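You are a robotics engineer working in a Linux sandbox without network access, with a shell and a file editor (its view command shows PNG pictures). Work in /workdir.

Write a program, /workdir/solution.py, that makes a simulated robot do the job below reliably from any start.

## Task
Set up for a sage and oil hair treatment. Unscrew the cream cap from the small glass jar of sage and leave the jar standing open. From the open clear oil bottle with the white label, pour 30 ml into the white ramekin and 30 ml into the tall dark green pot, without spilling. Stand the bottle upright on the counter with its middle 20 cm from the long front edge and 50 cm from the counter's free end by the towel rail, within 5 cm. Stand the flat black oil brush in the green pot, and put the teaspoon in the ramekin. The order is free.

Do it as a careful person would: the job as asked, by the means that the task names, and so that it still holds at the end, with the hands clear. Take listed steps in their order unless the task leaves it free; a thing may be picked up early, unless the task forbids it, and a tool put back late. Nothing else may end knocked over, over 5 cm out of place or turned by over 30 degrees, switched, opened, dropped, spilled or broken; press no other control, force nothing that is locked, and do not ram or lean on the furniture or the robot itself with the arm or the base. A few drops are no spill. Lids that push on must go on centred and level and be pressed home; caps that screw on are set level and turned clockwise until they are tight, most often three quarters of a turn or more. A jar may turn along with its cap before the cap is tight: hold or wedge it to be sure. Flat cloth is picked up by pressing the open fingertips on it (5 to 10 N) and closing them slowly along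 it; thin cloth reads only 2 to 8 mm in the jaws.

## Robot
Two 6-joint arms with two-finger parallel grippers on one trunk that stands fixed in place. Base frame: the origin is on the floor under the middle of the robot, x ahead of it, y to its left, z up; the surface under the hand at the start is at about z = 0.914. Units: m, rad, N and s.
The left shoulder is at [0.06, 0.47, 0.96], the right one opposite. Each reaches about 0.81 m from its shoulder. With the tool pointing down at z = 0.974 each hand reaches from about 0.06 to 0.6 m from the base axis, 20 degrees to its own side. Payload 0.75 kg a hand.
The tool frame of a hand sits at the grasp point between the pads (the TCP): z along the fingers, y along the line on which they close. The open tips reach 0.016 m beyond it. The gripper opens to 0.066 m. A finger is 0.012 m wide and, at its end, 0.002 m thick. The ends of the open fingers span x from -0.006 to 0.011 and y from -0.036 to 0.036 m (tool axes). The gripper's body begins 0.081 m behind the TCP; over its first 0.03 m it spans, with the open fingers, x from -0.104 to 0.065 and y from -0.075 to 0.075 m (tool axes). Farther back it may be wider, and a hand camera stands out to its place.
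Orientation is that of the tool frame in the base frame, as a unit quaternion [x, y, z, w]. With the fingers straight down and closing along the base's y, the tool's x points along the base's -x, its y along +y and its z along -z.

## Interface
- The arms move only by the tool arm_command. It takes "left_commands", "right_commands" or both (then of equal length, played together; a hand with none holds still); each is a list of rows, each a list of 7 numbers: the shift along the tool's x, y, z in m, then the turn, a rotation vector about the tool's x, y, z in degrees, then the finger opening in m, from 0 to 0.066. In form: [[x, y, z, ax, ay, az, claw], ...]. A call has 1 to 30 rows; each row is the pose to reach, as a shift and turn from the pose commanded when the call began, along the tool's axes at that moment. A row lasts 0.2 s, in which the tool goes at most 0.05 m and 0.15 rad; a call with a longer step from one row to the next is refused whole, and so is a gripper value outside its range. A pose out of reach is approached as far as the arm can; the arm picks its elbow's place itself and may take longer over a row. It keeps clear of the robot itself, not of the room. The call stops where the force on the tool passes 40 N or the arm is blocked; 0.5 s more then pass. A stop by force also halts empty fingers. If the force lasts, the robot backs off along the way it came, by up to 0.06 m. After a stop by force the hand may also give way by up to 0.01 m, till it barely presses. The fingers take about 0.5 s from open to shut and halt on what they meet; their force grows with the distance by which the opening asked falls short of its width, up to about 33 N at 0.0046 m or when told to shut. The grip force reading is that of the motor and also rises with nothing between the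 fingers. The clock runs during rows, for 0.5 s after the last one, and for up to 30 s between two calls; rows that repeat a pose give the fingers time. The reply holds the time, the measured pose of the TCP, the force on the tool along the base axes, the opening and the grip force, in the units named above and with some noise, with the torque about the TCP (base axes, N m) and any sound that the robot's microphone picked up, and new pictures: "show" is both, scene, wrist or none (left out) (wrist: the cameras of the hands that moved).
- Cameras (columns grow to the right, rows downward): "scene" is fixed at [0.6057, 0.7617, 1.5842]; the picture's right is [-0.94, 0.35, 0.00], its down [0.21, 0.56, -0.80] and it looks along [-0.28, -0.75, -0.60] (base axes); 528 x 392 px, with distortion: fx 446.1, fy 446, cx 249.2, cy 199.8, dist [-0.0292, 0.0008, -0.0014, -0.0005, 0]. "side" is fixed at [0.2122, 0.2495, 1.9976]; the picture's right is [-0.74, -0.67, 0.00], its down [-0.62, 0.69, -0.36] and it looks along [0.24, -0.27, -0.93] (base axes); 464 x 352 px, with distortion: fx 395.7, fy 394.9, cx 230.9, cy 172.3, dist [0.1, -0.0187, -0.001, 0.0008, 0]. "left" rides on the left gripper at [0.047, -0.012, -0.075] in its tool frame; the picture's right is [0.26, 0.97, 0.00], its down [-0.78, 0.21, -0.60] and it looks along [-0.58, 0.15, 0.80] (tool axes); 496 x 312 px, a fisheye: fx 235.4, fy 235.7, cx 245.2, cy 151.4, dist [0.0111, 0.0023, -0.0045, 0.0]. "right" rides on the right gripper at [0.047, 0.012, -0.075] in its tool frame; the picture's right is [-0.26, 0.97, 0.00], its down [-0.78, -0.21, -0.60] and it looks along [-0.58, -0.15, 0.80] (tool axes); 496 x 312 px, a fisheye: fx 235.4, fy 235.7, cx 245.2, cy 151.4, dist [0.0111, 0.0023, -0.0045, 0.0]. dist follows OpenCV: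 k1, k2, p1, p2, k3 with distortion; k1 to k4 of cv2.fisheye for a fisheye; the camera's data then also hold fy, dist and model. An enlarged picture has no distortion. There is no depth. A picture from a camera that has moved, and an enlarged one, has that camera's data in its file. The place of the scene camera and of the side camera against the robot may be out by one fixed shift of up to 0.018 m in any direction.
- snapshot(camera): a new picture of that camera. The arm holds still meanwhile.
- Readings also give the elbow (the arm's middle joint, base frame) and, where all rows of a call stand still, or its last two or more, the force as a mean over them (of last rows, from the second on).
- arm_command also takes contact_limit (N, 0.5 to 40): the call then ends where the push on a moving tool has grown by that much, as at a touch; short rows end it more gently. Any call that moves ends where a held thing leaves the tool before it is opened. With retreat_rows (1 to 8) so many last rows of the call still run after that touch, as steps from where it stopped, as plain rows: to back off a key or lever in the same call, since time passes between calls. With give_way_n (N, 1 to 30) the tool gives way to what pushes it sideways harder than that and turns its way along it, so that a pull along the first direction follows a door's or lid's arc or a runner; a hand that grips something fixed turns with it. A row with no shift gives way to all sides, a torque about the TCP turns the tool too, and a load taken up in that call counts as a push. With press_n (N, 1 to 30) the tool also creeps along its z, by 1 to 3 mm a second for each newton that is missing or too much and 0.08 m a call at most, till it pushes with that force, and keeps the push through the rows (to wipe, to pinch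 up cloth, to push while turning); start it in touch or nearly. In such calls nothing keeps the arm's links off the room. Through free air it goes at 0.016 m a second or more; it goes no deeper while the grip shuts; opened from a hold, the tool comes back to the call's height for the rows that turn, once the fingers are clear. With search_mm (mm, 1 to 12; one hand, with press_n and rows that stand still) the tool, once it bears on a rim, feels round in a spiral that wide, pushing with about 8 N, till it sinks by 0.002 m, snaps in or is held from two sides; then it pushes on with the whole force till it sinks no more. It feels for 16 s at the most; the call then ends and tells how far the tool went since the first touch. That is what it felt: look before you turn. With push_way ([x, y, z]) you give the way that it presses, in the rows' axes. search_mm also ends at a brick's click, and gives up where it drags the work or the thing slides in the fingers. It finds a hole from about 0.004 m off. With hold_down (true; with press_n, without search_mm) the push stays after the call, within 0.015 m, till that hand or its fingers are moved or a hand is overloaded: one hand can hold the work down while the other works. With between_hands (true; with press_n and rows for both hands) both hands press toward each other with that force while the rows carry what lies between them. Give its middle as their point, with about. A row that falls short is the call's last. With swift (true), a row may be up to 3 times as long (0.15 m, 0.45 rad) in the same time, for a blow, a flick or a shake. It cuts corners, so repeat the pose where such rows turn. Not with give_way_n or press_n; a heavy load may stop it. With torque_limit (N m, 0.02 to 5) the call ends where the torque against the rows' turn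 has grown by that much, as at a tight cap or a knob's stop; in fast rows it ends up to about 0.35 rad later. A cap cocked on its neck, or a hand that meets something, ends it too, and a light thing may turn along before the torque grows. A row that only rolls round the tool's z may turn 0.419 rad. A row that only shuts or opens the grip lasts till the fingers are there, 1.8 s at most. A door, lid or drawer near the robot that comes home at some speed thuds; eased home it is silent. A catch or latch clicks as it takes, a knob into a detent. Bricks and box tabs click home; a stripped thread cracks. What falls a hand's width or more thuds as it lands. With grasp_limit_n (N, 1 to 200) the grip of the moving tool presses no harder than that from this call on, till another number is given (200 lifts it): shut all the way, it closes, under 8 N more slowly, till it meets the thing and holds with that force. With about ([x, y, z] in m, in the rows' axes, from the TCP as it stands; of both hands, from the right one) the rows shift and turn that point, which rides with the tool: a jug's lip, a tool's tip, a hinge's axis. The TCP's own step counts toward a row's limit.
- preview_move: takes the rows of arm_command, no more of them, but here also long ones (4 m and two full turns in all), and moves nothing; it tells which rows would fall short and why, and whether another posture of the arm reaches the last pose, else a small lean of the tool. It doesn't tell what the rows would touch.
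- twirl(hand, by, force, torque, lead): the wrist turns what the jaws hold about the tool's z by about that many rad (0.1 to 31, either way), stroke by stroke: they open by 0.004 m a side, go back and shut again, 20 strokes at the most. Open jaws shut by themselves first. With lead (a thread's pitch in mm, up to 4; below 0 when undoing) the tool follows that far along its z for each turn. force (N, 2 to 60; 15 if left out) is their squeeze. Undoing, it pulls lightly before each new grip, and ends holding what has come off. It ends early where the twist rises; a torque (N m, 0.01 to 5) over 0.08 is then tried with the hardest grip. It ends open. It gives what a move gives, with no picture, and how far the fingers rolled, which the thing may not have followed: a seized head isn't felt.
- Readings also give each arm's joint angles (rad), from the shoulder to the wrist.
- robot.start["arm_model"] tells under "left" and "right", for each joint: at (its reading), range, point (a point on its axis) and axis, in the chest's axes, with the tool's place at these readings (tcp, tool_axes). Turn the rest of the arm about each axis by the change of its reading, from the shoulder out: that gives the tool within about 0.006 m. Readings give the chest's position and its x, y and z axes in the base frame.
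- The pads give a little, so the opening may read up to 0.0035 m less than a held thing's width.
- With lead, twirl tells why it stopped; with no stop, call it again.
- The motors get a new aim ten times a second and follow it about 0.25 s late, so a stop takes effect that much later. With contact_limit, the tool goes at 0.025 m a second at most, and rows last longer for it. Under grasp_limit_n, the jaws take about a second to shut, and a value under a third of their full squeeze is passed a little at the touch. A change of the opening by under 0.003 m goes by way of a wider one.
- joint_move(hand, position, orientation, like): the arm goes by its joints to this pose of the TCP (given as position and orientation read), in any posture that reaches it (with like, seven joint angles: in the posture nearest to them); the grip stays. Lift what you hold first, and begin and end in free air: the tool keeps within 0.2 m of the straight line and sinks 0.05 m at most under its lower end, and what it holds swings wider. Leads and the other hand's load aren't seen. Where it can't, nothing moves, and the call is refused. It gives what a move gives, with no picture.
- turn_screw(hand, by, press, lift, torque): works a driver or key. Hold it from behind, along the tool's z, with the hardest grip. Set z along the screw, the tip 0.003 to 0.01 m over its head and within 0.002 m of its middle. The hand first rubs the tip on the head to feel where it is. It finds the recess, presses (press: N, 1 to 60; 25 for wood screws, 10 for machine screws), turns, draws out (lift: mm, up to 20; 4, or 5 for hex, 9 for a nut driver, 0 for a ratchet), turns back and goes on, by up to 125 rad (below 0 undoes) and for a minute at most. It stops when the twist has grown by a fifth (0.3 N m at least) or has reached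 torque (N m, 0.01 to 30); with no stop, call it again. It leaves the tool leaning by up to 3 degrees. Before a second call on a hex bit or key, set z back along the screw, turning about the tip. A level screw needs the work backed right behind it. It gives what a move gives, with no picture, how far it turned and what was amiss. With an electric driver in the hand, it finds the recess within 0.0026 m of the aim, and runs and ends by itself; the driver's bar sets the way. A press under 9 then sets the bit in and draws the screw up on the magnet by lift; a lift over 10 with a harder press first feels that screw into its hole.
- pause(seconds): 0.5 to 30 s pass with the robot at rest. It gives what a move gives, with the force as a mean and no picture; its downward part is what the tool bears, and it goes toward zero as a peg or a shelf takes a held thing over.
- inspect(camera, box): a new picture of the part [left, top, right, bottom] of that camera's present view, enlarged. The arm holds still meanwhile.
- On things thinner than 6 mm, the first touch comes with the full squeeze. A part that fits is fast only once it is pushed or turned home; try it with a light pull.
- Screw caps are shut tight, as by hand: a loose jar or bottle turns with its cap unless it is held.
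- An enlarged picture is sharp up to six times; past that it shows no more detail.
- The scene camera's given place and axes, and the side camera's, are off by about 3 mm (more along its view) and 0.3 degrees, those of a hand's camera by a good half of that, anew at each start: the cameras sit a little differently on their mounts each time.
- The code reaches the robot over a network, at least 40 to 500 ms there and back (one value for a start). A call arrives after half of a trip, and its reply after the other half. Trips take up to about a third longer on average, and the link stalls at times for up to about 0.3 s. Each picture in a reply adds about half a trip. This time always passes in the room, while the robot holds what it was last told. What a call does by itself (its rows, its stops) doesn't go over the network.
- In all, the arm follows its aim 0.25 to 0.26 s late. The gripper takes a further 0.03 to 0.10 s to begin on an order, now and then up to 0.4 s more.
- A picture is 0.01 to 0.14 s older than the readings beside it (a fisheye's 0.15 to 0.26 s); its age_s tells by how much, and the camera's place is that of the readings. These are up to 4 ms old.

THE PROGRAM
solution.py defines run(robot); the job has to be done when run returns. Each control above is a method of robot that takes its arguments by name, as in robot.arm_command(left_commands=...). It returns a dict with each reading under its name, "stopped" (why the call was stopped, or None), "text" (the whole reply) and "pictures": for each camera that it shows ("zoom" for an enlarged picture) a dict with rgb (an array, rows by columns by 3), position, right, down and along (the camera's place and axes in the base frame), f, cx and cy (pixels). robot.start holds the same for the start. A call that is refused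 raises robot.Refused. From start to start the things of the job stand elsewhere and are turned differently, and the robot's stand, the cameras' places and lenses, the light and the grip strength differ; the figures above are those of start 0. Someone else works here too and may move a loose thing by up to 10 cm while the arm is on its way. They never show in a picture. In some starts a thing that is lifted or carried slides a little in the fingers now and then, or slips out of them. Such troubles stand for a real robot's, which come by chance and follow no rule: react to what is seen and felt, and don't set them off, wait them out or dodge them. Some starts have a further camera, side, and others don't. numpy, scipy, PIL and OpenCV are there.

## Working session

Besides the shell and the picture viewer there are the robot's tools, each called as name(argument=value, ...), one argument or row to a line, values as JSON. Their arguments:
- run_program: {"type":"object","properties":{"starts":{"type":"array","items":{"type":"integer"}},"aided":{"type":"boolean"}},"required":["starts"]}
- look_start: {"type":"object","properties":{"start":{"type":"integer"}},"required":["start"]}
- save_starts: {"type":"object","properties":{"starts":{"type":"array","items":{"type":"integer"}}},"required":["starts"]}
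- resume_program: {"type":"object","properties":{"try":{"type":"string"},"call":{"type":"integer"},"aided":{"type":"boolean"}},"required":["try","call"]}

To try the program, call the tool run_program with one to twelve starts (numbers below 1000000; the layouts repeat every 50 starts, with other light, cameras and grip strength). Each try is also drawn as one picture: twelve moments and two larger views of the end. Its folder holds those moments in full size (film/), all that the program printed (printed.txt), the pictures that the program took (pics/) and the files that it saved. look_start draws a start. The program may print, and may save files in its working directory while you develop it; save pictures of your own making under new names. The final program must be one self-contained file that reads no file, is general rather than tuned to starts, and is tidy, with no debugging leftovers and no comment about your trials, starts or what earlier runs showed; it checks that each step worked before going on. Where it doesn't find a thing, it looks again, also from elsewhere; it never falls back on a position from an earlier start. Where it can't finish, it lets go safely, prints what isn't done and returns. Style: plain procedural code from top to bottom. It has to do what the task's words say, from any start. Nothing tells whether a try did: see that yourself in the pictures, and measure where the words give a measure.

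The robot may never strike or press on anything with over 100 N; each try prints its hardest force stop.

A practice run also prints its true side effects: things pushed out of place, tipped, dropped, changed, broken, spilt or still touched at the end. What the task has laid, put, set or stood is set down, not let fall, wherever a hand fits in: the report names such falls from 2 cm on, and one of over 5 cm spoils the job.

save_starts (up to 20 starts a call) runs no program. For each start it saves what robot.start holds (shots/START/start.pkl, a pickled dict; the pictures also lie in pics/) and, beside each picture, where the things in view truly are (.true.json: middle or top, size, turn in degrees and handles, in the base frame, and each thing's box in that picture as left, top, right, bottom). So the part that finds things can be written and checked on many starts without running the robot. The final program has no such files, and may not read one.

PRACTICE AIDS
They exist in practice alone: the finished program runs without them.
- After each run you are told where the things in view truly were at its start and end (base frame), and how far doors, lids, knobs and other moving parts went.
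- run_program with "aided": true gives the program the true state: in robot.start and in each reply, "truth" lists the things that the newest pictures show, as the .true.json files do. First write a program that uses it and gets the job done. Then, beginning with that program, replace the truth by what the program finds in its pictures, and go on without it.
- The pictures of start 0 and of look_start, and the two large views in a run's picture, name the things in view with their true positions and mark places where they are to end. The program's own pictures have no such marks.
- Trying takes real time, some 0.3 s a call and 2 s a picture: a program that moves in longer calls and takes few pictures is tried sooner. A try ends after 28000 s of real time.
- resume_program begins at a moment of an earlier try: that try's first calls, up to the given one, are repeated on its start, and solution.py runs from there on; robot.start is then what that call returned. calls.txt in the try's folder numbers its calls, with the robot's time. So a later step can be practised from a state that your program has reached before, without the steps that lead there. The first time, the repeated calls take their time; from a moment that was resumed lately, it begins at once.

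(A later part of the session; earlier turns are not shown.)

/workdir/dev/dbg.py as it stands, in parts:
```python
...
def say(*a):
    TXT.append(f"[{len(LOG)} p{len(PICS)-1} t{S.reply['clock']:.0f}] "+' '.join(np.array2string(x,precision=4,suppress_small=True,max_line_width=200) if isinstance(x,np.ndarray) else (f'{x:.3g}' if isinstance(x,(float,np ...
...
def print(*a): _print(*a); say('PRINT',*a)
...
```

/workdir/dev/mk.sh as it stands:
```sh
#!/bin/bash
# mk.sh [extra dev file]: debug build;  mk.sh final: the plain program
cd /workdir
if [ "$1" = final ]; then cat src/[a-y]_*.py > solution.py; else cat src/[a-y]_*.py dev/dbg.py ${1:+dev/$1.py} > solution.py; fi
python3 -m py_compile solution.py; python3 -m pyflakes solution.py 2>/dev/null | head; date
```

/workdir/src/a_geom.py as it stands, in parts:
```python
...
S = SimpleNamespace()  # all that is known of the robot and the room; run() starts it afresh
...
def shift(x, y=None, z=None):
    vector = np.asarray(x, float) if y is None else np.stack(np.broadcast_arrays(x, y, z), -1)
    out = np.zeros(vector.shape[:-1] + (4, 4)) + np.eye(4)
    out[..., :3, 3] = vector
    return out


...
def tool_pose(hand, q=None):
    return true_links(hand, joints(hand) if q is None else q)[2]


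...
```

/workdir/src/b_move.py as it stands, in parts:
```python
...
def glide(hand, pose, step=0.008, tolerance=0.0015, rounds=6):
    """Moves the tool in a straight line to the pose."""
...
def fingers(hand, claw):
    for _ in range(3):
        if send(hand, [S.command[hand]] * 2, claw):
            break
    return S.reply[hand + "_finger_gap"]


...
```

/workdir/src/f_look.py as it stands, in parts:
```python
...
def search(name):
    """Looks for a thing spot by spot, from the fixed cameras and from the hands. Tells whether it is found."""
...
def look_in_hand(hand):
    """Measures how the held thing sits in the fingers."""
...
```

run_program(
  starts=[632],
  aided=true,
)

```text
start 632: the program ran to its end; ended at 278 s after 177 calls; force stops 0; side effects: none; picture: runs/034_start632/film.png
truly, at the start (base frame, m): sage jar middle [0.555, -0.303, 0.961], turned 172.0 degrees; coconut oil bottle middle [0.601, -0.09, 0.984], turned -1.0 degrees; oil dish middle [0.489, -0.009, 0.937], turned 38.0 degrees; brush pot middle [0.593, 0.125, 0.964], turned -12.0 degrees; counter front top [0.535, -0.45, 0.914], turned -180.0 degrees; oil brush middle [0.569, 0.23, 0.918], turned 160.0 degrees; teaspoon middle [0.477, -0.154, 0.921], turned -54.0 degrees; spice jar lid middle [0.555, -0.303, 1.005], turned 172.0 degrees
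truly, at the end (base frame, m): sage jar middle [0.555, -0.303, 0.961], turned 172.0 degrees; coconut oil bottle middle [0.599, -0.173, 0.984], turned -12.0 degrees; oil dish middle [0.489, -0.009, 0.937], turned 38.0 degrees; brush pot middle [0.593, 0.125, 0.964], turned -12.0 degrees; counter front top [0.535, -0.45, 0.914], turned -180.0 degrees; oil brush middle [0.569, 0.23, 0.918], turned 160.0 degrees; teaspoon middle [0.477, -0.154, 0.921], turned -54.0 degrees; spice jar lid middle [0.555, -0.303, 1.005], turned 172.0 degrees
truly, parts that move: black clip lever turns from 0 (shut) to 34 (open) degrees: -0 at the start, -0 to -0 on the way, -0 at the end; pink clip lever turns from 0 (shut) to 34 (open) degrees: -0 at the start, -0 to -0 on the way, -0 at the end; teal clip lever turns from 0 (shut) to 34 (open) degrees: -0 at the start, -0 to -0 on the way, -0 at the end; top end chest drawer slides from 0 (shut) to 455 (open) mm: 0 at the start, 0 to 0 on the way, 0 at the end; curling iron clamp turns from 0 (shut) to 24 (open) degrees: -0 at the start, -0 to -0 on the way, -0 at the end; brown claw clip wing turns from 0 (shut) to 58 (open) degrees: -0 at the start, -0 to -0 on the way, -0 at the end
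Poured, by the level in the bottle: 29.9 ml into the ramekin, 0.0 ml into the pot.
Not done: pour 30 ml into the pot; put the teaspoon in the ramekin; unscrew the jar's cap; put the jar back; stand the brush in the pot.
```

```bash
cd /workdir; grep -v "  reg\|   fit" runs/034_start632/trace.txt | cut -c1-220 | sed -n 1,45p
```

```text
[0 p-1 t0] ===== survey the counter
[36 p19 t76] survey ['scene', 'side'] 0.402 0.328 [ 0.002 -0.003] ['pot true[3, 3, 0] yaw12 tilt0/0', 'ramekin true[5, 2, 0] yaw-38 tilt0/0', 'jar true[7, 3, 0] yaw-172 tilt0/0', 'bottle true[3, 1, 0] yaw1 tilt0/0', 'bru
[36 p19 t76] ===== pour 30 ml into the ramekin
[40 p22 t87] look_at bottle right d[1.6, 3.1, 0.0] r[0.0, 0.0, 0.2] true[5, 4, 0] yaw1 tilt0/0
[44 p23 t94] look_at bottle right d[3.1, -5.0, 0.0] r[0.0, 0.0, -6.1] true[8, -1, 0] yaw-5 tilt0/0
[47 p24 t101] look_at bottle right d[-1.8, 2.4, 0.0] r[0.0, 0.0, 5.4] true[7, 2, 0] yaw1 tilt0/0
[47 p24 t101] reach right [[21, 28, 89, 91, 37, -108], [26, 37, 72, 80, 34, -93]]
[51 p25 t106] look_at bottle right d[-1.0, 0.9, 0.0] r[0.0, 0.0, -0.2] true[6, 3, 0] yaw0 tilt0/0
[56 p25 t114]  glide right True [ 0.6 -0.   0.2]
[57 p25 t115] fingers right 0 0.0435 z 0.0477 F [-16.5  -9.2   2.8]
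[60 p26 t118] in_hand right bottle d[0.4, -0.2, 1.2] r[0.0, -0.1, 1.7] gap 0.0435 true[5, 3, 0] yaw1 tilt0/0
[65 p29 t125] in_hand right bottle d[0.5, -0.2, -0.8] r[0.0, -0.0, 0.2] gap 0.0435 true[5, 4, 2] yaw2 tilt1/1
[67 p31 t125] reach right [[10, 11, 115, 88, 58, -122], [10, 15, 116, 91, 58, -128]]
[80 p31 t139] fingers right 0.066 0.0655 z 0.0444 F [ 0.6 -0.7  4.9]
[85 p34 t148] look_at bottle right d[1.7, -5.6, 0.0] r[0.0, 0.0, -6.1] true[8, -1, 0] yaw-4 tilt0/0
[85 p34 t148] reach right [[59, 7, 122, 97, -59, -57], [49, 11, 116, 93, -51, -61]]
[89 p35 t153] look_at bottle right d[-2.2, 0.2, 0.0] r[0.0, 0.0, 0.5] true[6, -1, 0] yaw-4 tilt0/0
[91 p35 t158]  glide right True [0.7 1.5 1.4]
[92 p35 t160] fingers right 0 0.0431 z 0.0493 F [-7.2 -4.9  2.4]
[95 p36 t163] in_hand right bottle d[-2.4, -0.7, 3.9] r[-0.1, 0.7, 1.0] gap 0.0432 true[8, -1, 4] yaw-2 tilt1/2
[99 p39 t168] in_hand right bottle d[-0.7, 0.6, -1.4] r[-0.4, -1.0, -1.3] gap 0.0431 true[5, 1, 1] yaw-4 tilt1/3
[101 p41 t168] check_place ramekin d[0.2, 1.4, 0.0] r[0.0, 0.0, 0.0] true[5, 3, 0] yaw-38 tilt0/0
[101 p41 t168] reach right [[63, 33, 68, 112, -34, -101], [61, 45, 59, 90, -31, 11]]
[104 p42 t175] in_hand right bottle d[-0.0, 0.0, -0.0] r[-0.0, -0.0, -0.0] gap 0.0431 true[5, 2, 1] yaw-4 tilt0/2
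[104 p42 t175] LEVEL 0.0788 0.0632 0.0938 window 70
[109 p43 t179] in_hand right bottle d[0.4, -0.5, -0.4] r[-0.1, -0.4, 0.1] gap 0.0431 true[5, 1, 2] yaw-4 tilt11/13
[111 p45 t179] check_place ramekin d[0.0, 0.0, 0.0] r[0.0, 0.0, 0.0] true[5, 3, 0] yaw-38 tilt0/0
[115 p45 t192] TIP right 18.6 84.56 84.44 2.4 miss 0.302 [ 60.7  44.6  59.3  89.8 -31.  -80.6]
[122 p46 t200] in_hand right bottle d[0.4, -0.1, 0.6] r[-0.0, -0.2, 0.1] gap 0.0431 true[5, 1, 1] yaw-3 tilt1/2
[122 p46 t200] LEVEL 0.0671 0.0583 0.0756 window 69.8
[122 p46 t200] POURED ramekin want 18.6 got 19.1 sum 19.1 left 101.3 e 0.04
[127 p47 t205] in_hand right bottle d[-0.2, -0.1, -0.6] r[-0.0, -0.0, -0.0] gap 0.0431 true[5, 0, 3] yaw-3 tilt12/13
[129 p49 t205] check_place ramekin d[0.0, 0.0, 0.0] r[0.0, 0.0, 0.0] true[5, 3, 0] yaw-38 tilt0/0
[133 p49 t218] TIP right 7.12 85.20 85.05 2.7 miss 2.25 [ 60.7  44.8  60.   89.7 -30.5 -82.8]
[137 p50 t223] in_hand right bottle d[0.0, -0.0, -0.0] r[0.0, 0.0, 0.0] gap 0.0431 true[5, 0, 1] yaw-4 tilt0/2
[137 p50 t223] LEVEL 0.0629 0.0543 0.0683 window 69.8
[137 p50 t223] POURED ramekin want 7.1 got 6.8 sum 25.9 left 94.5 e 0.00
[143 p51 t229] in_hand right bottle d[0.0, -0.0, 0.0] r[0.0, 0.0, -0.0] gap 0.0431 true[4, 1, 2] yaw-3 tilt12/13
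[145 p53 t229] check_place ramekin d[0.0, 0.0, 0.0] r[0.0, 0.0, 0.0] true[5, 3, 0] yaw-38 tilt0/0
[149 p53 t243] TIP right 3.04 85.30 85.07 3.5 miss 2.65 [ 60.7  44.4  59.7  90.1 -30.7 -81.3]
[153 p54 t248] in_hand right bottle d[0.9, -0.3, -1.9] r[-0.5, -1.8, 1.0] gap 0.0429 true[5, 1, 1] yaw-4 tilt2/3
[153 p54 t248] LEVEL 0.0604 0.0532 0.0641 window 68.7
[153 p54 t248] POURED ramekin want 3.0 got 4.0 sum 29.9 left 90.5 e 0.16
[153 p54 t248] ===== pour 30 ml into the pot
[153 p54 t248] ===== stand the bottle at its place
```

```bash
cd /workdir; cat > dev/x_slide.py <<'E'
SKIP=('the pot','teaspoon','jar','brush')
FAKED=[0]
_lift=lift; _clear=clear_counter
def lift(hand):
    if S.held[hand][0]=='bottle' and FAKED[0]<2 and S.held[hand][1][2,2]>-.55:
        FAKED[0]+=1; held=S.held.pop(hand); fingers(hand,.06); glide(hand,shift(0,0,.038)@tool_pose(hand),step=.005); fingers(hand,0); S.held[hand]=held
        say('FAKE SLIDE',FAKED[0]); look_in_hand(hand)
    else: _lift(hand)
def clear_counter(hand):
    if FAKED[0]==1 and not DRAGGED: DRAGGED.append(1); return
    z=tool_pose(hand)[2,3]; _clear(hand)
    if tool_pose(hand)[2,3]!=z: say('RISE',(tool_pose(hand)[2,3]-z)*1e3)
DRAGGED=[]
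E
bash dev/mk.sh x_slide
```

```text
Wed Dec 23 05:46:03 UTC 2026
```

run_program(
  starts=[632,623,626,631,633,627],
  aided=true,
)

```text
start 632: the program ran to its end; ended at 359 s after 240 calls; force stops 0; side effects: none; picture: runs/035_start632/film.png
truly, at the start (base frame, m): sage jar middle [0.555, -0.303, 0.961], turned 172.0 degrees; coconut oil bottle middle [0.601, -0.09, 0.984], turned -1.0 degrees; oil dish middle [0.489, -0.009, 0.937], turned 38.0 degrees; brush pot middle [0.593, 0.125, 0.964], turned -12.0 degrees; counter front top [0.535, -0.45, 0.914], turned -180.0 degrees; oil brush middle [0.569, 0.23, 0.918], turned 160.0 degrees; teaspoon middle [0.477, -0.154, 0.921], turned -54.0 degrees; spice jar lid middle [0.555, -0.303, 1.005], turned 172.0 degrees
truly, at the end (base frame, m): sage jar middle [0.555, -0.303, 0.961], turned 172.0 degrees; coconut oil bottle middle [0.6, -0.173, 0.984], turned -12.0 degrees; oil dish middle [0.489, -0.009, 0.937], turned 38.0 degrees; brush pot middle [0.593, 0.125, 0.964], turned -12.0 degrees; counter front top [0.535, -0.45, 0.914], turned -180.0 degrees; oil brush middle [0.569, 0.23, 0.918], turned 160.0 degrees; teaspoon middle [0.477, -0.154, 0.921], turned -54.0 degrees; spice jar lid middle [0.555, -0.303, 1.005], turned 172.0 degrees
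truly, parts that move: black clip lever turns from 0 (shut) to 34 (open) degrees: -0 at the start, -0 to -0 on the way, -0 at the end; pink clip lever turns from 0 (shut) to 34 (open) degrees: -0 at the start, -0 to -0 on the way, -0 at the end; teal clip lever turns from 0 (shut) to 34 (open) degrees: -0 at the start, -0 to -0 on the way, -0 at the end; top end chest drawer slides from 0 (shut) to 455 (open) mm: 0 at the start, 0 to 0 on the way, 0 at the end; curling iron clamp turns from 0 (shut) to 24 (open) degrees: -0 at the start, -0 to -0 on the way, -0 at the end; brown claw clip wing turns from 0 (shut) to 58 (open) degrees: -0 at the start, -0 to -0 on the way, -0 at the end
Poured, by the level in the bottle: 33.7 ml into the ramekin, 0.0 ml into the pot.
Not done: pour 30 ml into the pot; put the teaspoon in the ramekin; unscrew the jar's cap; put the jar back; stand the brush in the pot.

start 623: the program ran to its end; ended at 342 s after 248 calls; force stops 0; side effects: none; picture: runs/035_start623/film.png
truly, at the start (base frame, m): sage jar middle [0.45, -0.208, 0.961], turned 147.0 degrees; coconut oil bottle middle [0.516, -0.06, 0.984], turned -178.0 degrees; oil dish middle [0.552, 0.028, 0.937], turned -6.0 degrees; brush pot middle [0.519, 0.255, 0.964], turned 9.0 degrees; counter front top [0.435, -0.4, 0.914], turned -180.0 degrees; oil brush middle [0.388, 0.244, 0.918], turned 95.0 degrees; teaspoon middle [0.369, 0.093, 0.921], turned -179.0 degrees; spice jar lid middle [0.45, -0.208, 1.005], turned 147.0 degrees
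truly, at the end (base frame, m): sage jar middle [0.45, -0.208, 0.961], turned 147.0 degrees; coconut oil bottle middle [0.498, -0.127, 0.984], turned 117.0 degrees; oil dish middle [0.552, 0.028, 0.937], turned -6.0 degrees; brush pot middle [0.519, 0.255, 0.964], turned 9.0 degrees; counter front top [0.435, -0.4, 0.914], turned -180.0 degrees; oil brush middle [0.388, 0.244, 0.918], turned 95.0 degrees; teaspoon middle [0.369, 0.093, 0.921], turned -179.0 degrees; spice jar lid middle [0.45, -0.208, 1.005], turned 147.0 degrees
truly, parts that move: pink clip lever turns from 0 (shut) to 34 (open) degrees: -0 at the start, -0 to -0 on the way, -0 at the end; black clip lever turns from 0 (shut) to 34 (open) degrees: -0 at the start, -0 to -0 on the way, -0 at the end; teal clip lever turns from 0 (shut) to 34 (open) degrees: -0 at the start, -0 to -0 on the way, -0 at the end; brown claw clip wing turns from 0 (shut) to 58 (open) degrees: -0 at the start, -0 to -0 on the way, -0 at the end; curling iron clamp turns from 0 (shut) to 24 (open) degrees: -0 at the start, -0 to -0 on the way, -0 at the end
Poured, by the level in the bottle: 29.4 ml into the ramekin, 0.0 ml into the pot.
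Not done: pour 30 ml into the pot; put the teaspoon in the ramekin; unscrew the jar's cap; put the jar back; stand the brush in the pot.

start 626: the program ran to its end; ended at 284 s after 198 calls; force stops 0; side effects: none; picture: runs/035_start626/film.png
truly, at the start (base frame, m): sage jar middle [0.445, -0.197, 0.961], turned -161.0 degrees; coconut oil bottle middle [0.536, -0.217, 0.984], turned 34.0 degrees; oil dish middle [0.497, -0.012, 0.937], turned 72.0 degrees; brush pot middle [0.479, 0.124, 0.964], turned 9.0 degrees; counter front top [0.485, -0.45, 0.914], turned -180.0 degrees; oil brush middle [0.582, 0.184, 0.918], turned 97.0 degrees; teaspoon middle [0.366, -0.016, 0.921], turned -90.0 degrees; spice jar lid middle [0.445, -0.197, 1.005], turned -161.0 degrees
truly, at the end (base frame, m): sage jar middle [0.445, -0.197, 0.961], turned -161.0 degrees; coconut oil bottle middle [0.543, -0.171, 0.984], turned 123.0 degrees; oil dish middle [0.497, -0.012, 0.937], turned 72.0 degrees; brush pot middle [0.479, 0.124, 0.964], turned 9.0 degrees; counter front top [0.485, -0.45, 0.914], turned -180.0 degrees; oil brush middle [0.582, 0.184, 0.918], turned 97.0 degrees; teaspoon middle [0.366, -0.016, 0.921], turned -90.0 degrees; spice jar lid middle [0.445, -0.197, 1.005], turned -161.0 degrees
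truly, parts that move: black clip lever turns from 0 (shut) to 34 (open) degrees: -0 at the start, -0 to -0 on the way, -0 at the end; pink clip lever turns from 0 (shut) to 34 (open) degrees: -0 at the start, -0 to -0 on the way, -0 at the end; teal clip lever turns from 0 (shut) to 34 (open) degrees: -0 at the start, -0 to -0 on the way, -0 at the end; brown claw clip wing turns from 0 (shut) to 58 (open) degrees: -0 at the start, -0 to -0 on the way, -0 at the end; top end chest drawer slides from 0 (shut) to 455 (open) mm: 0 at the start, 0 to 0 on the way, 0 at the end; curling iron clamp turns from 0 (shut) to 24 (open) degrees: -0 at the start, -0 to -0 on the way, -0 at the end
Poured, by the level in the bottle: 29.0 ml into the ramekin, 0.0 ml into the pot.
Not done: pour 30 ml into the pot; put the teaspoon in the ramekin; unscrew the jar's cap; put the jar back; stand the brush in the pot.

start 631: the program ran to its end; ended at 374 s after 243 calls; force stops 0; side effects: none; picture: runs/035_start631/film.png
truly, at the start (base frame, m): sage jar middle [0.576, -0.236, 0.961], turned 119.0 degrees; coconut oil bottle middle [0.599, -0.022, 0.984], turned -151.0 degrees; oil dish middle [0.64, 0.104, 0.937], turned 21.0 degrees; brush pot middle [0.644, 0.22, 0.964], turned 175.0 degrees; counter front top [0.535, -0.35, 0.914], turned -180.0 degrees; oil brush middle [0.597, 0.311, 0.918], turned -13.0 degrees; teaspoon middle [0.53, 0.166, 0.921], turned -96.0 degrees; spice jar lid middle [0.576, -0.236, 1.005], turned 119.0 degrees
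truly, at the end (base frame, m): sage jar middle [0.576, -0.236, 0.961], turned 119.0 degrees; coconut oil bottle middle [0.601, -0.081, 0.984], turned 102.0 degrees; oil dish middle [0.64, 0.104, 0.937], turned 22.0 degrees; brush pot middle [0.644, 0.22, 0.964], turned 175.0 degrees; counter front top [0.535, -0.35, 0.914], turned -180.0 degrees; oil brush middle [0.597, 0.311, 0.918], turned -13.0 degrees; teaspoon middle [0.53, 0.166, 0.921], turned -96.0 degrees; spice jar lid middle [0.576, -0.236, 1.005], turned 119.0 degrees
truly, parts that move: pink clip lever turns from 0 (shut) to 34 (open) degrees: -0 at the start, -0 to -0 on the way, -0 at the end; black clip lever turns from 0 (shut) to 34 (open) degrees: -0 at the start, -0 to -0 on the way, -0 at the end; teal clip lever turns from 0 (shut) to 34 (open) degrees: -0 at the start, -0 to -0 on the way, -0 at the end; brown claw clip wing turns from 0 (shut) to 58 (open) degrees: -0 at the start, -0 to -0 on the way, -0 at the end; top end chest drawer slides from 0 (shut) to 455 (open) mm: 0 at the start, 0 to 0 on the way, 0 at the end; curling iron clamp turns from 0 (shut) to 24 (open) degrees: -0 at the start, -0 to -0 on the way, -0 at the end
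Poured, by the level in the bottle: 29.5 ml into the ramekin, 0.0 ml into the pot.
Not done: pour 30 ml into the pot; put the teaspoon in the ramekin; unscrew the jar's cap; put the jar back; stand the brush in the pot.

start 633: the program ran to its end; ended at 378 s after 255 calls; force stops 0; side effects: none; picture: runs/035_start633/film.png
truly, at the start (base frame, m): sage jar middle [0.517, -0.291, 0.961], turned -112.0 degrees; coconut oil bottle middle [0.555, -0.208, 0.984], turned -81.0 degrees; oil dish middle [0.594, -0.053, 0.937], turned 135.0 degrees; brush pot middle [0.462, 0.065, 0.964], turned 19.0 degrees; counter front top [0.485, -0.5, 0.914], turned 180.0 degrees; oil brush middle [0.517, 0.17, 0.918], turned -165.0 degrees; teaspoon middle [0.475, -0.115, 0.921], turned -105.0 degrees; spice jar lid middle [0.517, -0.291, 1.005], turned -112.0 degrees
truly, at the end (base frame, m): sage jar middle [0.517, -0.291, 0.961], turned -112.0 degrees; coconut oil bottle middle [0.559, -0.23, 0.984], turned -26.0 degrees; oil dish middle [0.594, -0.053, 0.937], turned 135.0 degrees; brush pot middle [0.462, 0.065, 0.964], turned 19.0 degrees; counter front top [0.485, -0.5, 0.914], turned 180.0 degrees; oil brush middle [0.517, 0.17, 0.918], turned -165.0 degrees; teaspoon middle [0.49, -0.121, 0.921], turned -121.0 degrees; spice jar lid middle [0.517, -0.291, 1.005], turned -112.0 degrees
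truly, parts that move: black clip lever turns from 0 (shut) to 34 (open) degrees: -0 at the start, -0 to -0 on the way, -0 at the end; pink clip lever turns from 0 (shut) to 34 (open) degrees: -0 at the start, -0 to -0 on the way, -0 at the end; teal clip lever turns from 0 (shut) to 34 (open) degrees: -0 at the start, -0 to -0 on the way, -0 at the end; top end chest drawer slides from 0 (shut) to 455 (open) mm: 0 at the start, 0 to 0 on the way, 0 at the end; curling iron clamp turns from 0 (shut) to 24 (open) degrees: -0 at the start, -0 to -0 on the way, -0 at the end; brown claw clip wing turns from 0 (shut) to 58 (open) degrees: -0 at the start, -0 to -0 on the way, -0 at the end
While trying to pour 30 ml into the ramekin: the bottle is no longer where it was.
Poured, by the level in the bottle: 31.7 ml into the ramekin, 0.0 ml into the pot.
Not done: pour 30 ml into the pot; put the teaspoon in the ramekin; unscrew the jar's cap; put the jar back; stand the brush in the pot.

start 627: the program ran to its end; ended at 316 s after 218 calls; force stops 0; side effects: none; picture: runs/035_start627/film.png
truly, at the start (base frame, m): sage jar middle [0.523, -0.313, 0.961], turned -170.0 degrees; coconut oil bottle middle [0.495, -0.185, 0.984], turned -23.0 degrees; oil dish middle [0.534, -0.042, 0.937], turned -80.0 degrees; brush pot middle [0.537, 0.11, 0.964], turned -177.0 degrees; counter front top [0.435, -0.45, 0.914], turned -180.0 degrees; oil brush middle [0.449, 0.257, 0.918], turned -39.0 degrees; teaspoon middle [0.393, 0.059, 0.921], turned -36.0 degrees; spice jar lid middle [0.523, -0.313, 1.005], turned -170.0 degrees
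truly, at the end (base frame, m): sage jar middle [0.523, -0.313, 0.961], turned -170.0 degrees; coconut oil bottle middle [0.497, -0.172, 0.984], turned -11.0 degrees; oil dish middle [0.534, -0.042, 0.937], turned -80.0 degrees; brush pot middle [0.537, 0.11, 0.964], turned -177.0 degrees; counter front top [0.435, -0.45, 0.914], turned -180.0 degrees; oil brush middle [0.449, 0.257, 0.918], turned -39.0 degrees; teaspoon middle [0.393, 0.059, 0.921], turned -36.0 degrees; spice jar lid middle [0.523, -0.313, 1.005], turned -170.0 degrees
truly, parts that move: black clip lever turns from 0 (shut) to 34 (open) degrees: -0 at the start, -0 to -0 on the way, -0 at the end; pink clip lever turns from 0 (shut) to 34 (open) degrees: -0 at the start, -0 to -0 on the way, -0 at the end; teal clip lever turns from 0 (shut) to 34 (open) degrees: -0 at the start, -0 to -0 on the way, -0 at the end; brown claw clip wing turns from 0 (shut) to 58 (open) degrees: -0 at the start, -0 to -0 on the way, -0 at the end; curling iron clamp turns from 0 (shut) to 24 (open) degrees: -0 at the start, -0 to -0 on the way, -0 at the end
Poured, by the level in the bottle: 29.4 ml into the ramekin, 0.0 ml into the pot.
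Not done: pour 30 ml into the pot; put the teaspoon in the ramekin; unscrew the jar's cap; put the jar back; stand the brush in the pot.
```

```bash
cd /workdir; for s in 632 623 626 631 633 627; do echo "=== $s"; grep -v "  reg\|   fit\|survey" runs/035_start$s/trace.txt | awk '/LEVEL/{exit} {print}' | grep "FAKE\|RISE\|in_hand\|fingers\|PRINT\|look_at\|SEARCH\|REPLY" | cut -c1-170; done; grep "TIP\|POURED" runs/035_start632/trace.txt | cut -c1-150
```

```text
=== 632
[38 p20 t85] look_at bottle right d[2.8, 2.9, 0.0] r[0.0, 0.0, -1.1] true[4, 5, 0] yaw-0 tilt0/0
[42 p21 t93] look_at bottle right d[0.6, -2.7, 0.0] r[0.0, 0.0, -2.3] true[5, 2, 0] yaw-2 tilt0/0
[49 p22 t100] look_at bottle right d[-1.2, -0.5, 0.0] r[0.0, 0.0, -0.2] true[4, 1, 0] yaw-3 tilt0/0
[53 p22 t107] fingers right 0 0.044 z 0.0474 F [-14.7 -14.8   2.3]
[54 p22 t109] fingers right 0.06 0.0601 z 0.0474 F [-0.1 -2.2  0.5]
[57 p22 t114] fingers right 0 0.0443 z 0.0858 F [6.5 5.7 0.5]
[57 p22 t114] FAKE SLIDE 1
[58 p23 t114] in_hand right bottle d[-1.6, -0.7, -36.2] r[-0.2, -0.7, 1.2] gap 0.0443 true[3, 2, 2] yaw-2 tilt1/0
[62 p25 t119] in_hand right bottle d[-0.2, -0.1, 0.5] r[-0.1, -0.1, 0.1] gap 0.0443 true[2, 4, 1] yaw-2 tilt0/1
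[78 p26 t134] fingers right 0.066 0.0659 z 0.0935 F [4.2 4.3 3.3]
[83 p28 t140] look_at bottle right d[3.2, -3.6, 0.0] r[0.0, 0.0, -1.8] true[6, 0, 0] yaw-4 tilt0/0
[86 p29 t144] look_at bottle right d[-0.2, 0.7, 0.0] r[0.0, 0.0, -1.2] true[6, 0, 0] yaw-5 tilt0/0
[89 p29 t150] fingers right 0 0.0427 z 0.05 F [-8.1 -7.3  2.9]
[90 p29 t151] fingers right 0.06 0.0598 z 0.05 F [-8.3 -7.6  2.2]
[98 p29 t160] fingers right 0 0.043 z 0.0819 F [4.1 3.8 0.4]
[98 p29 t160] FAKE SLIDE 2
[99 p30 t160] in_hand right bottle d[-4.7, 0.9, -30.3] r[-0.0, -0.2, 2.2] gap 0.043 true[2, 3, 2] yaw-2 tilt0/0
[102 p31 t166] RISE 29.3
[105 p32 t168] in_hand right bottle d[-0.0, 0.0, -0.0] r[-0.0, -0.0, 0.0] gap 0.043 true[2, 2, 3] yaw-2 tilt0/0
[119 p33 t182] fingers right 0.066 0.0661 z 0.0767 F [1.1 2.1 4.5]
[125 p35 t188] look_at bottle right d[1.1, -0.3, 0.0] r[0.0, 0.0, -1.4] true[5, 0, 0] yaw-3 tilt0/0
[131 p36 t194] look_at bottle right d[0.8, -0.6, 0.0] r[0.0, 0.0, -0.5] true[6, 0, 0] yaw-4 tilt0/0
[136 p36 t202] fingers right 0 0.0432 z 0.0488 F [-10.3  -7.4   2.2]
[139 p37 t206] in_hand right bottle d[-3.2, -0.2, 2.6] r[0.1, 0.5, 0.6] gap 0.0432 true[4, 0, 2] yaw-3 tilt1/0
[143 p39 t212] in_hand right bottle d[-0.0, 0.0, 0.0] r[-0.0, -0.0, 0.0] gap 0.0432 true[4, 2, 3] yaw-3 tilt0/1
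[147 p41 t218] in_hand right bottle d[-0.8, 0.3, -0.0] r[0.1, 0.3, -0.2] gap 0.0432 true[4, 2, 3] yaw-3 tilt0/1
=== 623
[46 p22 t94] look_at bottle left d[1.9, 2.5, 0.0] r[-0.0, -0.0, -174.6] true[2, 1, 0] yaw3 tilt0/0
[55 p23 t103] look_at bottle left d[0.8, -0.9, 0.0] r[0.0, 0.0, 2.6] true[1, 2, 0] yaw6 tilt0/0
[59 p23 t109] fingers left 0 0.0435 z 0.0473 F [-11.1  20.5   1.1]
[60 p23 t111] fingers left 0.06 0.0594 z 0.0477 F [-9.9 18.   0.7]
[68 p23 t119] fingers left 0 0.0438 z 0.0841 F [-12.2  26.    0.1]
[68 p23 t119] FAKE SLIDE 1
[69 p24 t119] in_hand left bottle d[2.7, -1.2, -37.4] r[0.1, -0.6, -3.0] gap 0.0438 true[-2, 0, -1] yaw2 tilt1/1
[74 p27 t126] in_hand left bottle d[0.6, 0.2, -0.2] r[0.1, -0.5, 0.1] gap 0.0438 true[-2, 0, -1] yaw3 tilt0/1
[88 p29 t139] fingers left 0.066 0.0656 z 0.0925 F [ 2.1 -6.9  3.3]
[94 p32 t145] look_at bottle left d[-3.4, -0.6, 0.0] r[0.0, 0.0, 0.3] true[2, 2, 0] yaw4 tilt0/0
[98 p33 t149] look_at bottle left d[1.0, 0.4, 0.0] r[0.0, 0.0, 0.9] true[0, 2, 0] yaw4 tilt0/0
[103 p33 t157] fingers left 0 0.0433 z 0.0489 F [-9.1 18.9  1.8]
[104 p33 t158] fingers left 0.06 0.0602 z 0.0496 F [-8.1 18.   2.4]
[107 p33 t163] fingers left 0 0.0433 z 0.089 F [  3.3 -10.9  -0.1]
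[107 p33 t163] FAKE SLIDE 2
[108 p34 t163] in_hand left bottle d[3.2, -0.1, -41.5] r[-0.4, 0.7, -2.4] gap 0.0433 true[-1, -1, -2] yaw2 tilt1/0
[112 p36 t169] RISE 31
[114 p37 t171] in_hand left bottle d[0.8, -0.2, -0.4] r[0.0, -0.2, 0.6] gap 0.0433 true[-2, -1, -1] yaw3 tilt0/1
[128 p39 t183] fingers left 0.066 0.0661 z 0.0827 F [ 1.  -5.   4.2]
[134 p42 t189] look_at bottle left d[1.6, -0.6, 0.0] r[0.0, 0.0, 1.8] true[0, 1, 0] yaw5 tilt0/0
[138 p43 t193] look_at bottle left d[0.4, -0.3, 0.0] r[0.0, 0.0, -0.2] true[0, 2, 0] yaw5 tilt0/0
[142 p43 t200] fingers left 0 0.044 z 0.0485 F [-5.4 11.7  1.4]
[145 p44 t203] in_hand left bottle d[2.1, -0.8, -0.5] r[0.2, -0.6, -0.0] gap 0.044 true[-1, 0, -1] yaw4 tilt1/0
[149 p47 t209] in_hand left bottle d[1.8, 1.6, -0.0] r[0.3, -0.6, -0.0] gap 0.044 true[2, -1, 3] yaw3 tilt1/1
[155 p50 t216] in_hand left bottle d[0.0, -0.0, -0.0] r[-0.0, -0.0, 0.0] gap 0.044 true[2, 0, 2] yaw3 tilt0/1
=== 626
[40 p22 t84] look_at bottle right d[1.2, 2.0, 0.0] r[0.0, 0.0, 33.0] true[-10, 2, 0] yaw-1 tilt0/0
[44 p23 t89] look_at bottle right d[-2.2, 1.1, 0.0] r[0.0, 0.0, 1.3] true[-12, 2, 0] yaw0 tilt0/0
[49 p23 t97] fingers right 0 0.0447 z 0.0484 F [-16.7  -3.4   1.5]
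[50 p23 t98] fingers right 0.06 0.0596 z 0.0483 F [-14.5  -1.7   2.3]
[53 p23 t103] fingers right 0 0.0441 z 0.0864 F [ 0.5 -0.3 -2.8]
[53 p23 t103] FAKE SLIDE 1
[54 p24 t103] in_hand right bottle d[-2.4, -1.5, -36.6] r[-0.2, 0.0, 0.0] gap 0.0441 true[-13, 1, 2] yaw1 tilt1/0
[58 p27 t108] in_hand right bottle d[-0.4, -0.7, -0.6] r[-0.1, 0.1, 0.1] gap 0.0441 true[-12, 0, 1] yaw1 tilt1/1
[70 p29 t119] fingers right 0.066 0.0662 z 0.0804 F [ 2.8 -1.7  4.7]
[76 p32 t130] look_at bottle right d[2.1, 0.2, 0.0] r[0.0, 0.0, -5.0] true[-10, 2, 0] yaw-4 tilt0/0
[79 p33 t134] look_at bottle right d[0.4, -0.3, 0.0] r[0.0, 0.0, -0.7] true[-9, 2, 0] yaw-5 tilt0/0
[83 p33 t141] fingers right 0 0.0434 z 0.0485 F [-8.8 -3.4  6. ]
[84 p33 t142] fingers right 0.06 0.0604 z 0.0477 F [-10.7  -2.9   0. ]
[86 p33 t145] fingers right 0 0.0436 z 0.0854 F [ 1.8  3.  -5.1]
[86 p33 t145] FAKE SLIDE 2
[87 p34 t145] in_hand right bottle d[-3.1, 1.0, -36.1] r[-0.1, -0.3, 1.8] gap 0.0436 true[-13, 2, 1] yaw-3 tilt0/0
[91 p36 t152] RISE 31.2
[93 p37 t154] in_hand right bottle d[-0.0, 0.0, -0.0] r[0.0, 0.0, -0.0] gap 0.0436 true[-13, 3, 1] yaw-3 tilt0/0
[105 p39 t165] fingers right 0.066 0.0657 z 0.0789 F [0.3 1.  6.7]
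[110 p42 t170] look_at bottle right d[1.2, -1.1, 0.0] r[0.0, 0.0, -1.1] true[-10, 3, 0] yaw-4 tilt0/0
[113 p43 t173] look_at bottle right d[0.1, -1.1, 0.0] r[0.0, 0.0, -0.5] true[-9, 2, 0] yaw-4 tilt0/0
[118 p43 t181] fingers right 0 0.0434 z 0.0488 F [-9.3 -4.   0.3]
[121 p44 t184] in_hand right bottle d[-3.2, 0.8, 0.9] r[0.1, 0.0, 0.8] gap 0.0434 true[-12, 3, 1] yaw-3 tilt0/1
[126 p47 t191] in_hand right bottle d[-0.8, 0.4, -0.5] r[0.2, 0.4, 0.4] gap 0.0434 true[-13, 2, 1] yaw-4 tilt1/0
[131 p50 t198] in_hand right bottle d[0.0, -0.0, 0.0] r[0.0, -0.0, -0.0] gap 0.0434 true[-12, 2, 2] yaw-4 tilt0/1
=== 631
[39 p20 t87] look_at bottle left d[1.3, 1.7, 0.0] r[-0.0, -0.0, -151.1] true[-1, -1, 0] yaw-0 tilt0/0
[49 p21 t98] look_at bottle left d[-0.6, -0.2, 0.0] r[0.0, 0.0, 1.0] true[0, -1, 0] yaw1 tilt0/0
[54 p21 t106] fingers left 0 0.0441 z 0.0477 F [-4.3  2.9  3.7]
[55 p21 t108] fingers left 0.06 0.0603 z 0.0479 F [-5.9  8.7 -0.8]
[59 p21 t114] fingers left 0 0.0445 z 0.0855 F [ 0.9  0.7 -0.5]
[59 p21 t114] FAKE SLIDE 1
[60 p22 t114] in_hand left bottle d[1.0, -2.1, -38.1] r[-0.2, 0.1, -0.6] gap 0.0445 true[-2, -1, -1] yaw-1 tilt1/0
[64 p24 t122] in_hand left bottle d[-1.3, -0.8, 1.4] r[-0.1, 0.2, 0.0] gap 0.0445 true[-1, 1, 0] yaw-2 tilt0/1
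[75 p25 t134] fingers left 0.066 0.066 z 0.0865 F [-1.3  0.5 -1. ]
[80 p27 t143] look_at bottle left d[-1.4, -0.6, 0.0] r[0.0, 0.0, 5.1] true[1, 0, 0] yaw4 tilt0/0
[86 p28 t149] look_at bottle left d[2.5, 0.8, 0.0] r[0.0, 0.0, -0.2] true[-1, -1, 0] yaw4 tilt0/0
[92 p28 t158] fingers left 0 0.0444 z 0.0435 F [-4.   4.   3.4]
[93 p28 t159] fingers left 0.06 0.0601 z 0.0435 F [-3.3  7.4 -0.6]
[96 p28 t164] fingers left 0 0.0442 z 0.0814 F [  7.  -13.7  -0.5]
[96 p28 t164] FAKE SLIDE 2
[97 p29 t164] in_hand left bottle d[2.0, 0.6, -38.9] r[0.0, 0.1, -2.0] gap 0.0442 true[-2, -2, -2] yaw4 tilt0/0
[100 p30 t171] RISE 34.1
[102 p31 t172] in_hand left bottle d[-0.0, -0.0, -0.0] r[-0.0, -0.0, 0.0] gap 0.0442 true[-2, -1, -2] yaw4 tilt0/0
[122 p32 t192] fingers left 0.066 0.0658 z 0.0826 F [-3.2  7.9 -1.9]
[127 p34 t198] look_at bottle left d[-0.4, 0.6, 0.0] r[0.0, 0.0, -0.1] true[1, -2, 0] yaw4 tilt0/0
[135 p35 t206] look_at bottle left d[2.2, -0.2, 0.0] r[0.0, 0.0, 0.5] true[-1, -1, 0] yaw5 tilt0/0
[140 p35 t214] fingers left 0 0.0435 z 0.0476 F [-2.   2.9  2.5]
[143 p36 t217] in_hand left bottle d[1.7, 0.3, -1.0] r[0.1, -0.5, -1.0] gap 0.0435 true[-2, -1, 0] yaw3 tilt1/0
[146 p38 t225] in_hand left bottle d[0.9, -0.3, -0.3] r[0.4, -0.5, -0.5] gap 0.0435 true[1, 0, 2] yaw3 tilt1/1
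[151 p40 t232] in_hand left bottle d[0.0, -0.0, -0.0] r[-0.0, 0.0, -0.0] gap 0.0438 true[0, -1, 0] yaw3 tilt0/1
=== 633
[42 p22 t93] look_at bottle right d[-2.9, 1.1, 0.0] r[0.0, 0.0, 57.9] true[-10, 2, 0] yaw139 tilt0/0
[50 p25 t99] PRINT While trying to pour 30 ml into the ramekin: the bottle is no longer where it was.
[51 p25 t103] fingers right 0.066 0.0659 z 0.106 F [ 2.4  3.6 -5.5]
[57 p29 t110] SEARCH bottle true[-5, -2, 0] yaw81 tilt0/0
[62 p32 t119] look_at bottle right d[-0.7, -1.0, 0.0] r[0.0, 0.0, -87.5] true[-6, -3, 0] yaw-6 tilt0/0
[73 p35 t129] look_at bottle right d[1.7, 0.3, 0.0] r[0.0, 0.0, 117.0] true[-6, -5, 0] yaw111 tilt0/0
[79 p35 t140] fingers right 0 0.0455 z 0.0493 F [ 7.   7.5 -1.8]
[80 p35 t141] fingers right 0.06 0.0603 z 0.0506 F [ 7.4  9.6 -6.2]
[82 p35 t145] fingers right 0 0.0454 z 0.0915 F [13.2 14.8 -3.5]
[82 p35 t145] FAKE SLIDE 1
[83 p36 t145] in_hand right bottle d[1.1, 2.7, 1.5] r[-0.6, 0.2, -0.7] gap 0.0454 true[-9, -4, 42] yaw108 tilt1/1
[90 p39 t156] in_hand right bottle d[2.1, 3.3, -33.9] r[-0.0, 0.1, -3.4] gap 0.0448 true[-7, -1, -5] yaw101 tilt0/0
[96 p43 t164] RISE 33.9
[98 p44 t165] in_hand right bottle d[-1.5, 7.0, 0.0] r[-0.4, -0.0, -1.5] gap 0.0444 true[-14, -2, -5] yaw99 tilt1/4
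[115 p46 t184] fingers right 0.066 0.0659 z 0.0668 F [ 1.5 -0.2  5.2]
[121 p49 t192] look_at bottle right d[-1.4, -6.7, 0.0] r[-0.0, -0.0, -101.6] true[-7, -4, 0] yaw-3 tilt0/0
[124 p50 t196] look_at bottle right d[1.2, 1.4, 0.0] r[0.0, 0.0, -0.1] true[-5, -3, 0] yaw-3 tilt0/0
[128 p51 t202] look_at bottle right d[-0.6, -0.3, 0.0] r[0.0, 0.0, -0.2] true[-6, -4, 0] yaw-3 tilt0/0
[131 p51 t208] fingers right 0 0.0434 z 0.0462 F [-2.7 -1.2  4.4]
[132 p51 t210] fingers right 0.06 0.0606 z 0.0468 F [-1.2 -2.2 -1.2]
[135 p51 t215] fingers right 0 0.0427 z 0.0836 F [ 9.2 10.9 -0.1]
[135 p51 t215] FAKE SLIDE 2
[136 p52 t215] in_hand right bottle d[-3.3, 0.9, -32.5] r[0.1, -0.1, -0.6] gap 0.0427 true[-7, -2, 4] yaw-4 tilt0/1
[139 p54 t222] RISE 24.4
[141 p55 t223] in_hand right bottle d[-0.0, 0.0, -0.0] r[-0.0, 0.0, 0.0] gap 0.0427 true[-6, -2, 3] yaw-3 tilt0/1
[152 p57 t236] fingers right 0.066 0.0663 z 0.0838 F [-1.  -1.7 -0.3]
[159 p62 t241] look_at bottle right d[0.8, 0.3, 0.0] r[0.0, 0.0, -0.2] true[-5, -3, 0] yaw-3 tilt0/0
[167 p65 t250] look_at bottle right d[-0.8, 0.8, 0.0] r[0.0, 0.0, 0.7] true[-6, -2, 0] yaw-3 tilt0/0
[171 p65 t258] fingers right 0 0.0433 z 0.0491 F [-0.3  1.5  6. ]
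[174 p66 t262] in_hand right bottle d[-0.6, -1.2, 5.1] r[0.1, -0.1, -0.4] gap 0.0433 true[-6, -2, 4] yaw-3 tilt0/1
[179 p69 t268] in_hand right bottle d[-0.6, 0.4, -0.6] r[0.4, 0.6, -0.3] gap 0.0433 true[-5, -2, 3] yaw-3 tilt1/0
[184 p72 t275] in_hand right bottle d[-0.8, 0.3, 0.3] r[0.3, 0.4, -0.3] gap 0.0433 true[-5, -2, 4] yaw-4 tilt1/0
=== 627
[38 p20 t83] look_at bottle right d[0.8, -1.0, 0.0] r[0.0, 0.0, -25.7] true[1, -4, 0] yaw-3 tilt0/0
[42 p21 t93] look_at bottle right d[2.6, 0.1, 0.0] r[0.0, 0.0, -0.9] true[4, -5, 0] yaw-4 tilt0/0
[50 p22 t100] look_at bottle right d[-0.8, -1.3, 0.0] r[0.0, 0.0, -1.1] true[2, -6, 0] yaw-5 tilt0/0
[56 p22 t108] fingers right 0 0.0435 z 0.0482 F [-3.7 -2.7  4. ]
[57 p22 t109] fingers right 0.06 0.0601 z 0.0482 F [-2.7 -3.4  3.4]
[60 p22 t114] fingers right 0 0.0432 z 0.0849 F [ 5.4  5.8 -1.3]
[60 p22 t114] FAKE SLIDE 1
[61 p23 t114] in_hand right bottle d[-3.2, 1.2, -33.7] r[0.3, 0.2, -0.0] gap 0.0432 true[1, -4, 3] yaw-4 tilt0/0
[64 p25 t118] in_hand right bottle d[-0.0, 0.0, 0.0] r[-0.0, 0.0, 0.0] gap 0.0432 true[1, -3, 2] yaw-4 tilt0/1
[78 p26 t132] fingers right 0.066 0.066 z 0.0851 F [1.2 0.6 0.1]
[82 p28 t136] look_at bottle right d[-0.0, -0.4, 0.0] r[0.0, 0.0, -0.5] true[3, -6, 0] yaw-4 tilt0/0
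[86 p29 t140] look_at bottle right d[0.1, 0.6, 0.0] r[0.0, 0.0, 0.3] true[3, -5, 0] yaw-4 tilt0/0
[89 p29 t146] fingers right 0 0.0432 z 0.0481 F [10.3 14.7 -0.1]
[90 p29 t147] fingers right 0.06 0.06 z 0.0479 F [ 8.6 10.7 -5.1]
[92 p29 t151] fingers right 0 0.043 z 0.0852 F [ 7.5  9.3 -1.4]
[92 p29 t151] FAKE SLIDE 2
[93 p30 t151] in_hand right bottle d[-2.9, 0.8, -36.0] r[0.0, -0.1, 0.3] gap 0.043 true[1, -3, 2] yaw-3 tilt0/0
[95 p31 t156] RISE 28
[97 p32 t158] in_hand right bottle d[0.5, 0.2, 0.5] r[0.0, 0.1, -0.1] gap 0.043 true[2, -3, 3] yaw-3 tilt0/0
[108 p33 t168] fingers right 0.066 0.0661 z 0.0848 F [ 0.5 -0.8  1.1]
[112 p35 t173] look_at bottle right d[2.3, -3.8, 0.0] r[0.0, 0.0, -3.8] true[3, -9, 0] yaw-7 tilt0/0
[121 p36 t181] look_at bottle right d[-3.1, 1.6, 0.0] r[0.0, 0.0, 4.5] true[1, -6, 0] yaw-2 tilt0/0
[125 p36 t188] fingers right 0 0.0433 z 0.045 F [ 7.3  9.7 -0.1]
[127 p37 t190] in_hand right bottle d[-1.3, 0.7, 3.9] r[-0.2, -0.5, -0.7] gap 0.0433 true[2, -4, 4] yaw-3 tilt0/0
[130 p39 t193] in_hand right bottle d[-0.8, 0.4, 0.1] r[0.2, 0.3, 0.2] gap 0.0433 true[2, -4, 3] yaw-3 tilt1/1
[135 p41 t200] in_hand right bottle d[0.0, -0.0, 0.0] r[-0.0, 0.0, -0.0] gap 0.0433 true[2, -3, 3] yaw-3 tilt0/1
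[156 p43 t234] TIP right 18.6 84.61 84.63 2 miss 2.87 [ 61.3  45.5  61.6  84.2 -32.1 -76.9]
[161 p44 t241] POURED ramekin want 18.6 got 16.7 sum 16.7 left 103.4 e -0.14
[170 p46 t258] TIP right 8.57 85.36 85.02 3.5 miss 7.21 [ 61.1  45.3  61.9  84.4 -31.7 -77. ]
[173 p47 t262] POURED ramekin want 8.6 got 3.9 sum 20.6 left 99.5 e -0.68
[182 p49 t277] TIP right 6.23 85.99 86.78 0.5 miss 9.68 [ 61.2  44.5  62.4  84.1 -32.1 -77.8]
[186 p50 t282] POURED ramekin want 6.2 got 7.3 sum 27.9 left 92.2 e -0.68
[212 p58 t320] TIP right 1.85 85.96 86.18 0.7 miss 1.59 [  39.3   31.6   82.1   91.8   57.3 -112.2]
[215 p59 t325] POURED ramekin want 1.8 got 5.8 sum 33.7 left 86.6 e -0.20
```

```bash
cd /workdir; python3 - <<'E'
import re,glob,numpy as np
R=[]
for f in sorted(glob.glob('runs/02[3-9]*/trace.txt')+glob.glob('runs/03*/trace.txt')):
    t=None; fresh=False; e=0
    for l in open(f):
        if re.search(r'\] reach ',l): fresh=True
        m=re.search(r'TIP (\w+) ([\d.]+) ([\d.]+) ([\d.]+) (\S+) miss ([\d.]+)',l)
        if m: t=m
        m=re.search(r'POURED (\w+) want ([\d.]+) got (-?[\d.]+) sum ([\d.]+) left [\d.]+ e (-?[\d.]+)',l)
        if m and t:
            if t[5]!='SHIFTED': R.append((f.split('/')[1],fresh,float(m[2]),float(m[3]),float(m[4]),e,float(m[5]),float(t[4])-float(t[3]),float(t[5])))
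            t=None; fresh=False; e=float(m[5])
A=np.array([r[1:] for r in R],float)
for nm,a in(('fresh big',A[(A[:,0]==1)&(A[:,1]>15)]),('fresh small',A[(A[:,0]==1)&(A[:,1]<=15)]),('later',A[A[:,0]==0])):
    print(nm,len(a),'got-want',np.percentile(a[:,2]-a[:,1],[0,5,50,95,100]).round(1),'e after',np.percentile(a[:,5],[0,5,50,95,100]).round(2),'de',np.percentile(a[:,5]-a[:,4],[0,5,50,95,100]).round(2),'roll err',np.percentile(a[:,6],[0,5,50,95,100]).round(2))
for r in R:
    if (r[1] and r[2]<=15) or r[4]>32: print(*[round(x,2) if isinstance(x,float) else x for x in r])
E
```

```text
fresh big 94 got-want [-10.4  -4.8  -0.9   2.9  10.7] e after [-0.84 -0.38 -0.02  0.27  0.42] de [-1.04 -0.38 -0.06  0.17  0.44] roll err [-0.48 -0.29  0.11  0.4   0.48]
fresh small 8 got-want [-2.3 -1.6  0.6  4.5  4.8] e after [-0.66 -0.65 -0.36  0.02  0.08] de [-0.28 -0.26  0.08  0.48  0.48] roll err [-0.21 -0.13  0.16  0.6   0.64]
later 216 got-want [-4.7 -2.3 -0.1  2.4  5.9] e after [-1.4  -0.79 -0.08  0.3   0.52] de [-0.8  -0.3  -0.02  0.27  0.54] roll err [-0.45 -0.33  0.12  0.53  0.79]
024_start375 True 2.7 3.5 30.0 -0.62 -0.52 -0.21 4.0
024_start375 True 6.3 6.4 26.8 -0.42 -0.4 0.53 0.5
025_start411 True 2.3 1.9 29.1 0.14 -0.08 0.64 0.5
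025_start422 False 5.0 10.9 33.6 -0.32 0.2 0.4 0.7
028_start534 False 1.7 3.9 32.1 -0.24 0.12 -0.41 7.9
029_start547 True 2.2 4.0 31.4 -0.88 -0.64 0.15 1.2
031_start616 True 8.3 6.0 23.2 -0.38 -0.66 0.17 1.5
031_start616 False 1.9 4.5 32.3 -0.98 -0.64 -0.22 4.8
032_start411 False 2.2 7.1 34.4 -0.34 0.2 -0.35 7.6
032_start531 True 4.4 9.2 32.8 -0.4 0.08 0.02 1.9
032_start541 False 2.0 4.8 32.4 0.18 0.52 0.36 0.5
032_start616 True 8.5 9.0 25.8 -0.38 -0.32 0.03 1.9
032_start616 False 1.7 4.4 32.5 -0.72 -0.36 -0.12 3.3
035_start632 True 1.8 5.8 33.7 -0.68 -0.2 0.22 0.7
```

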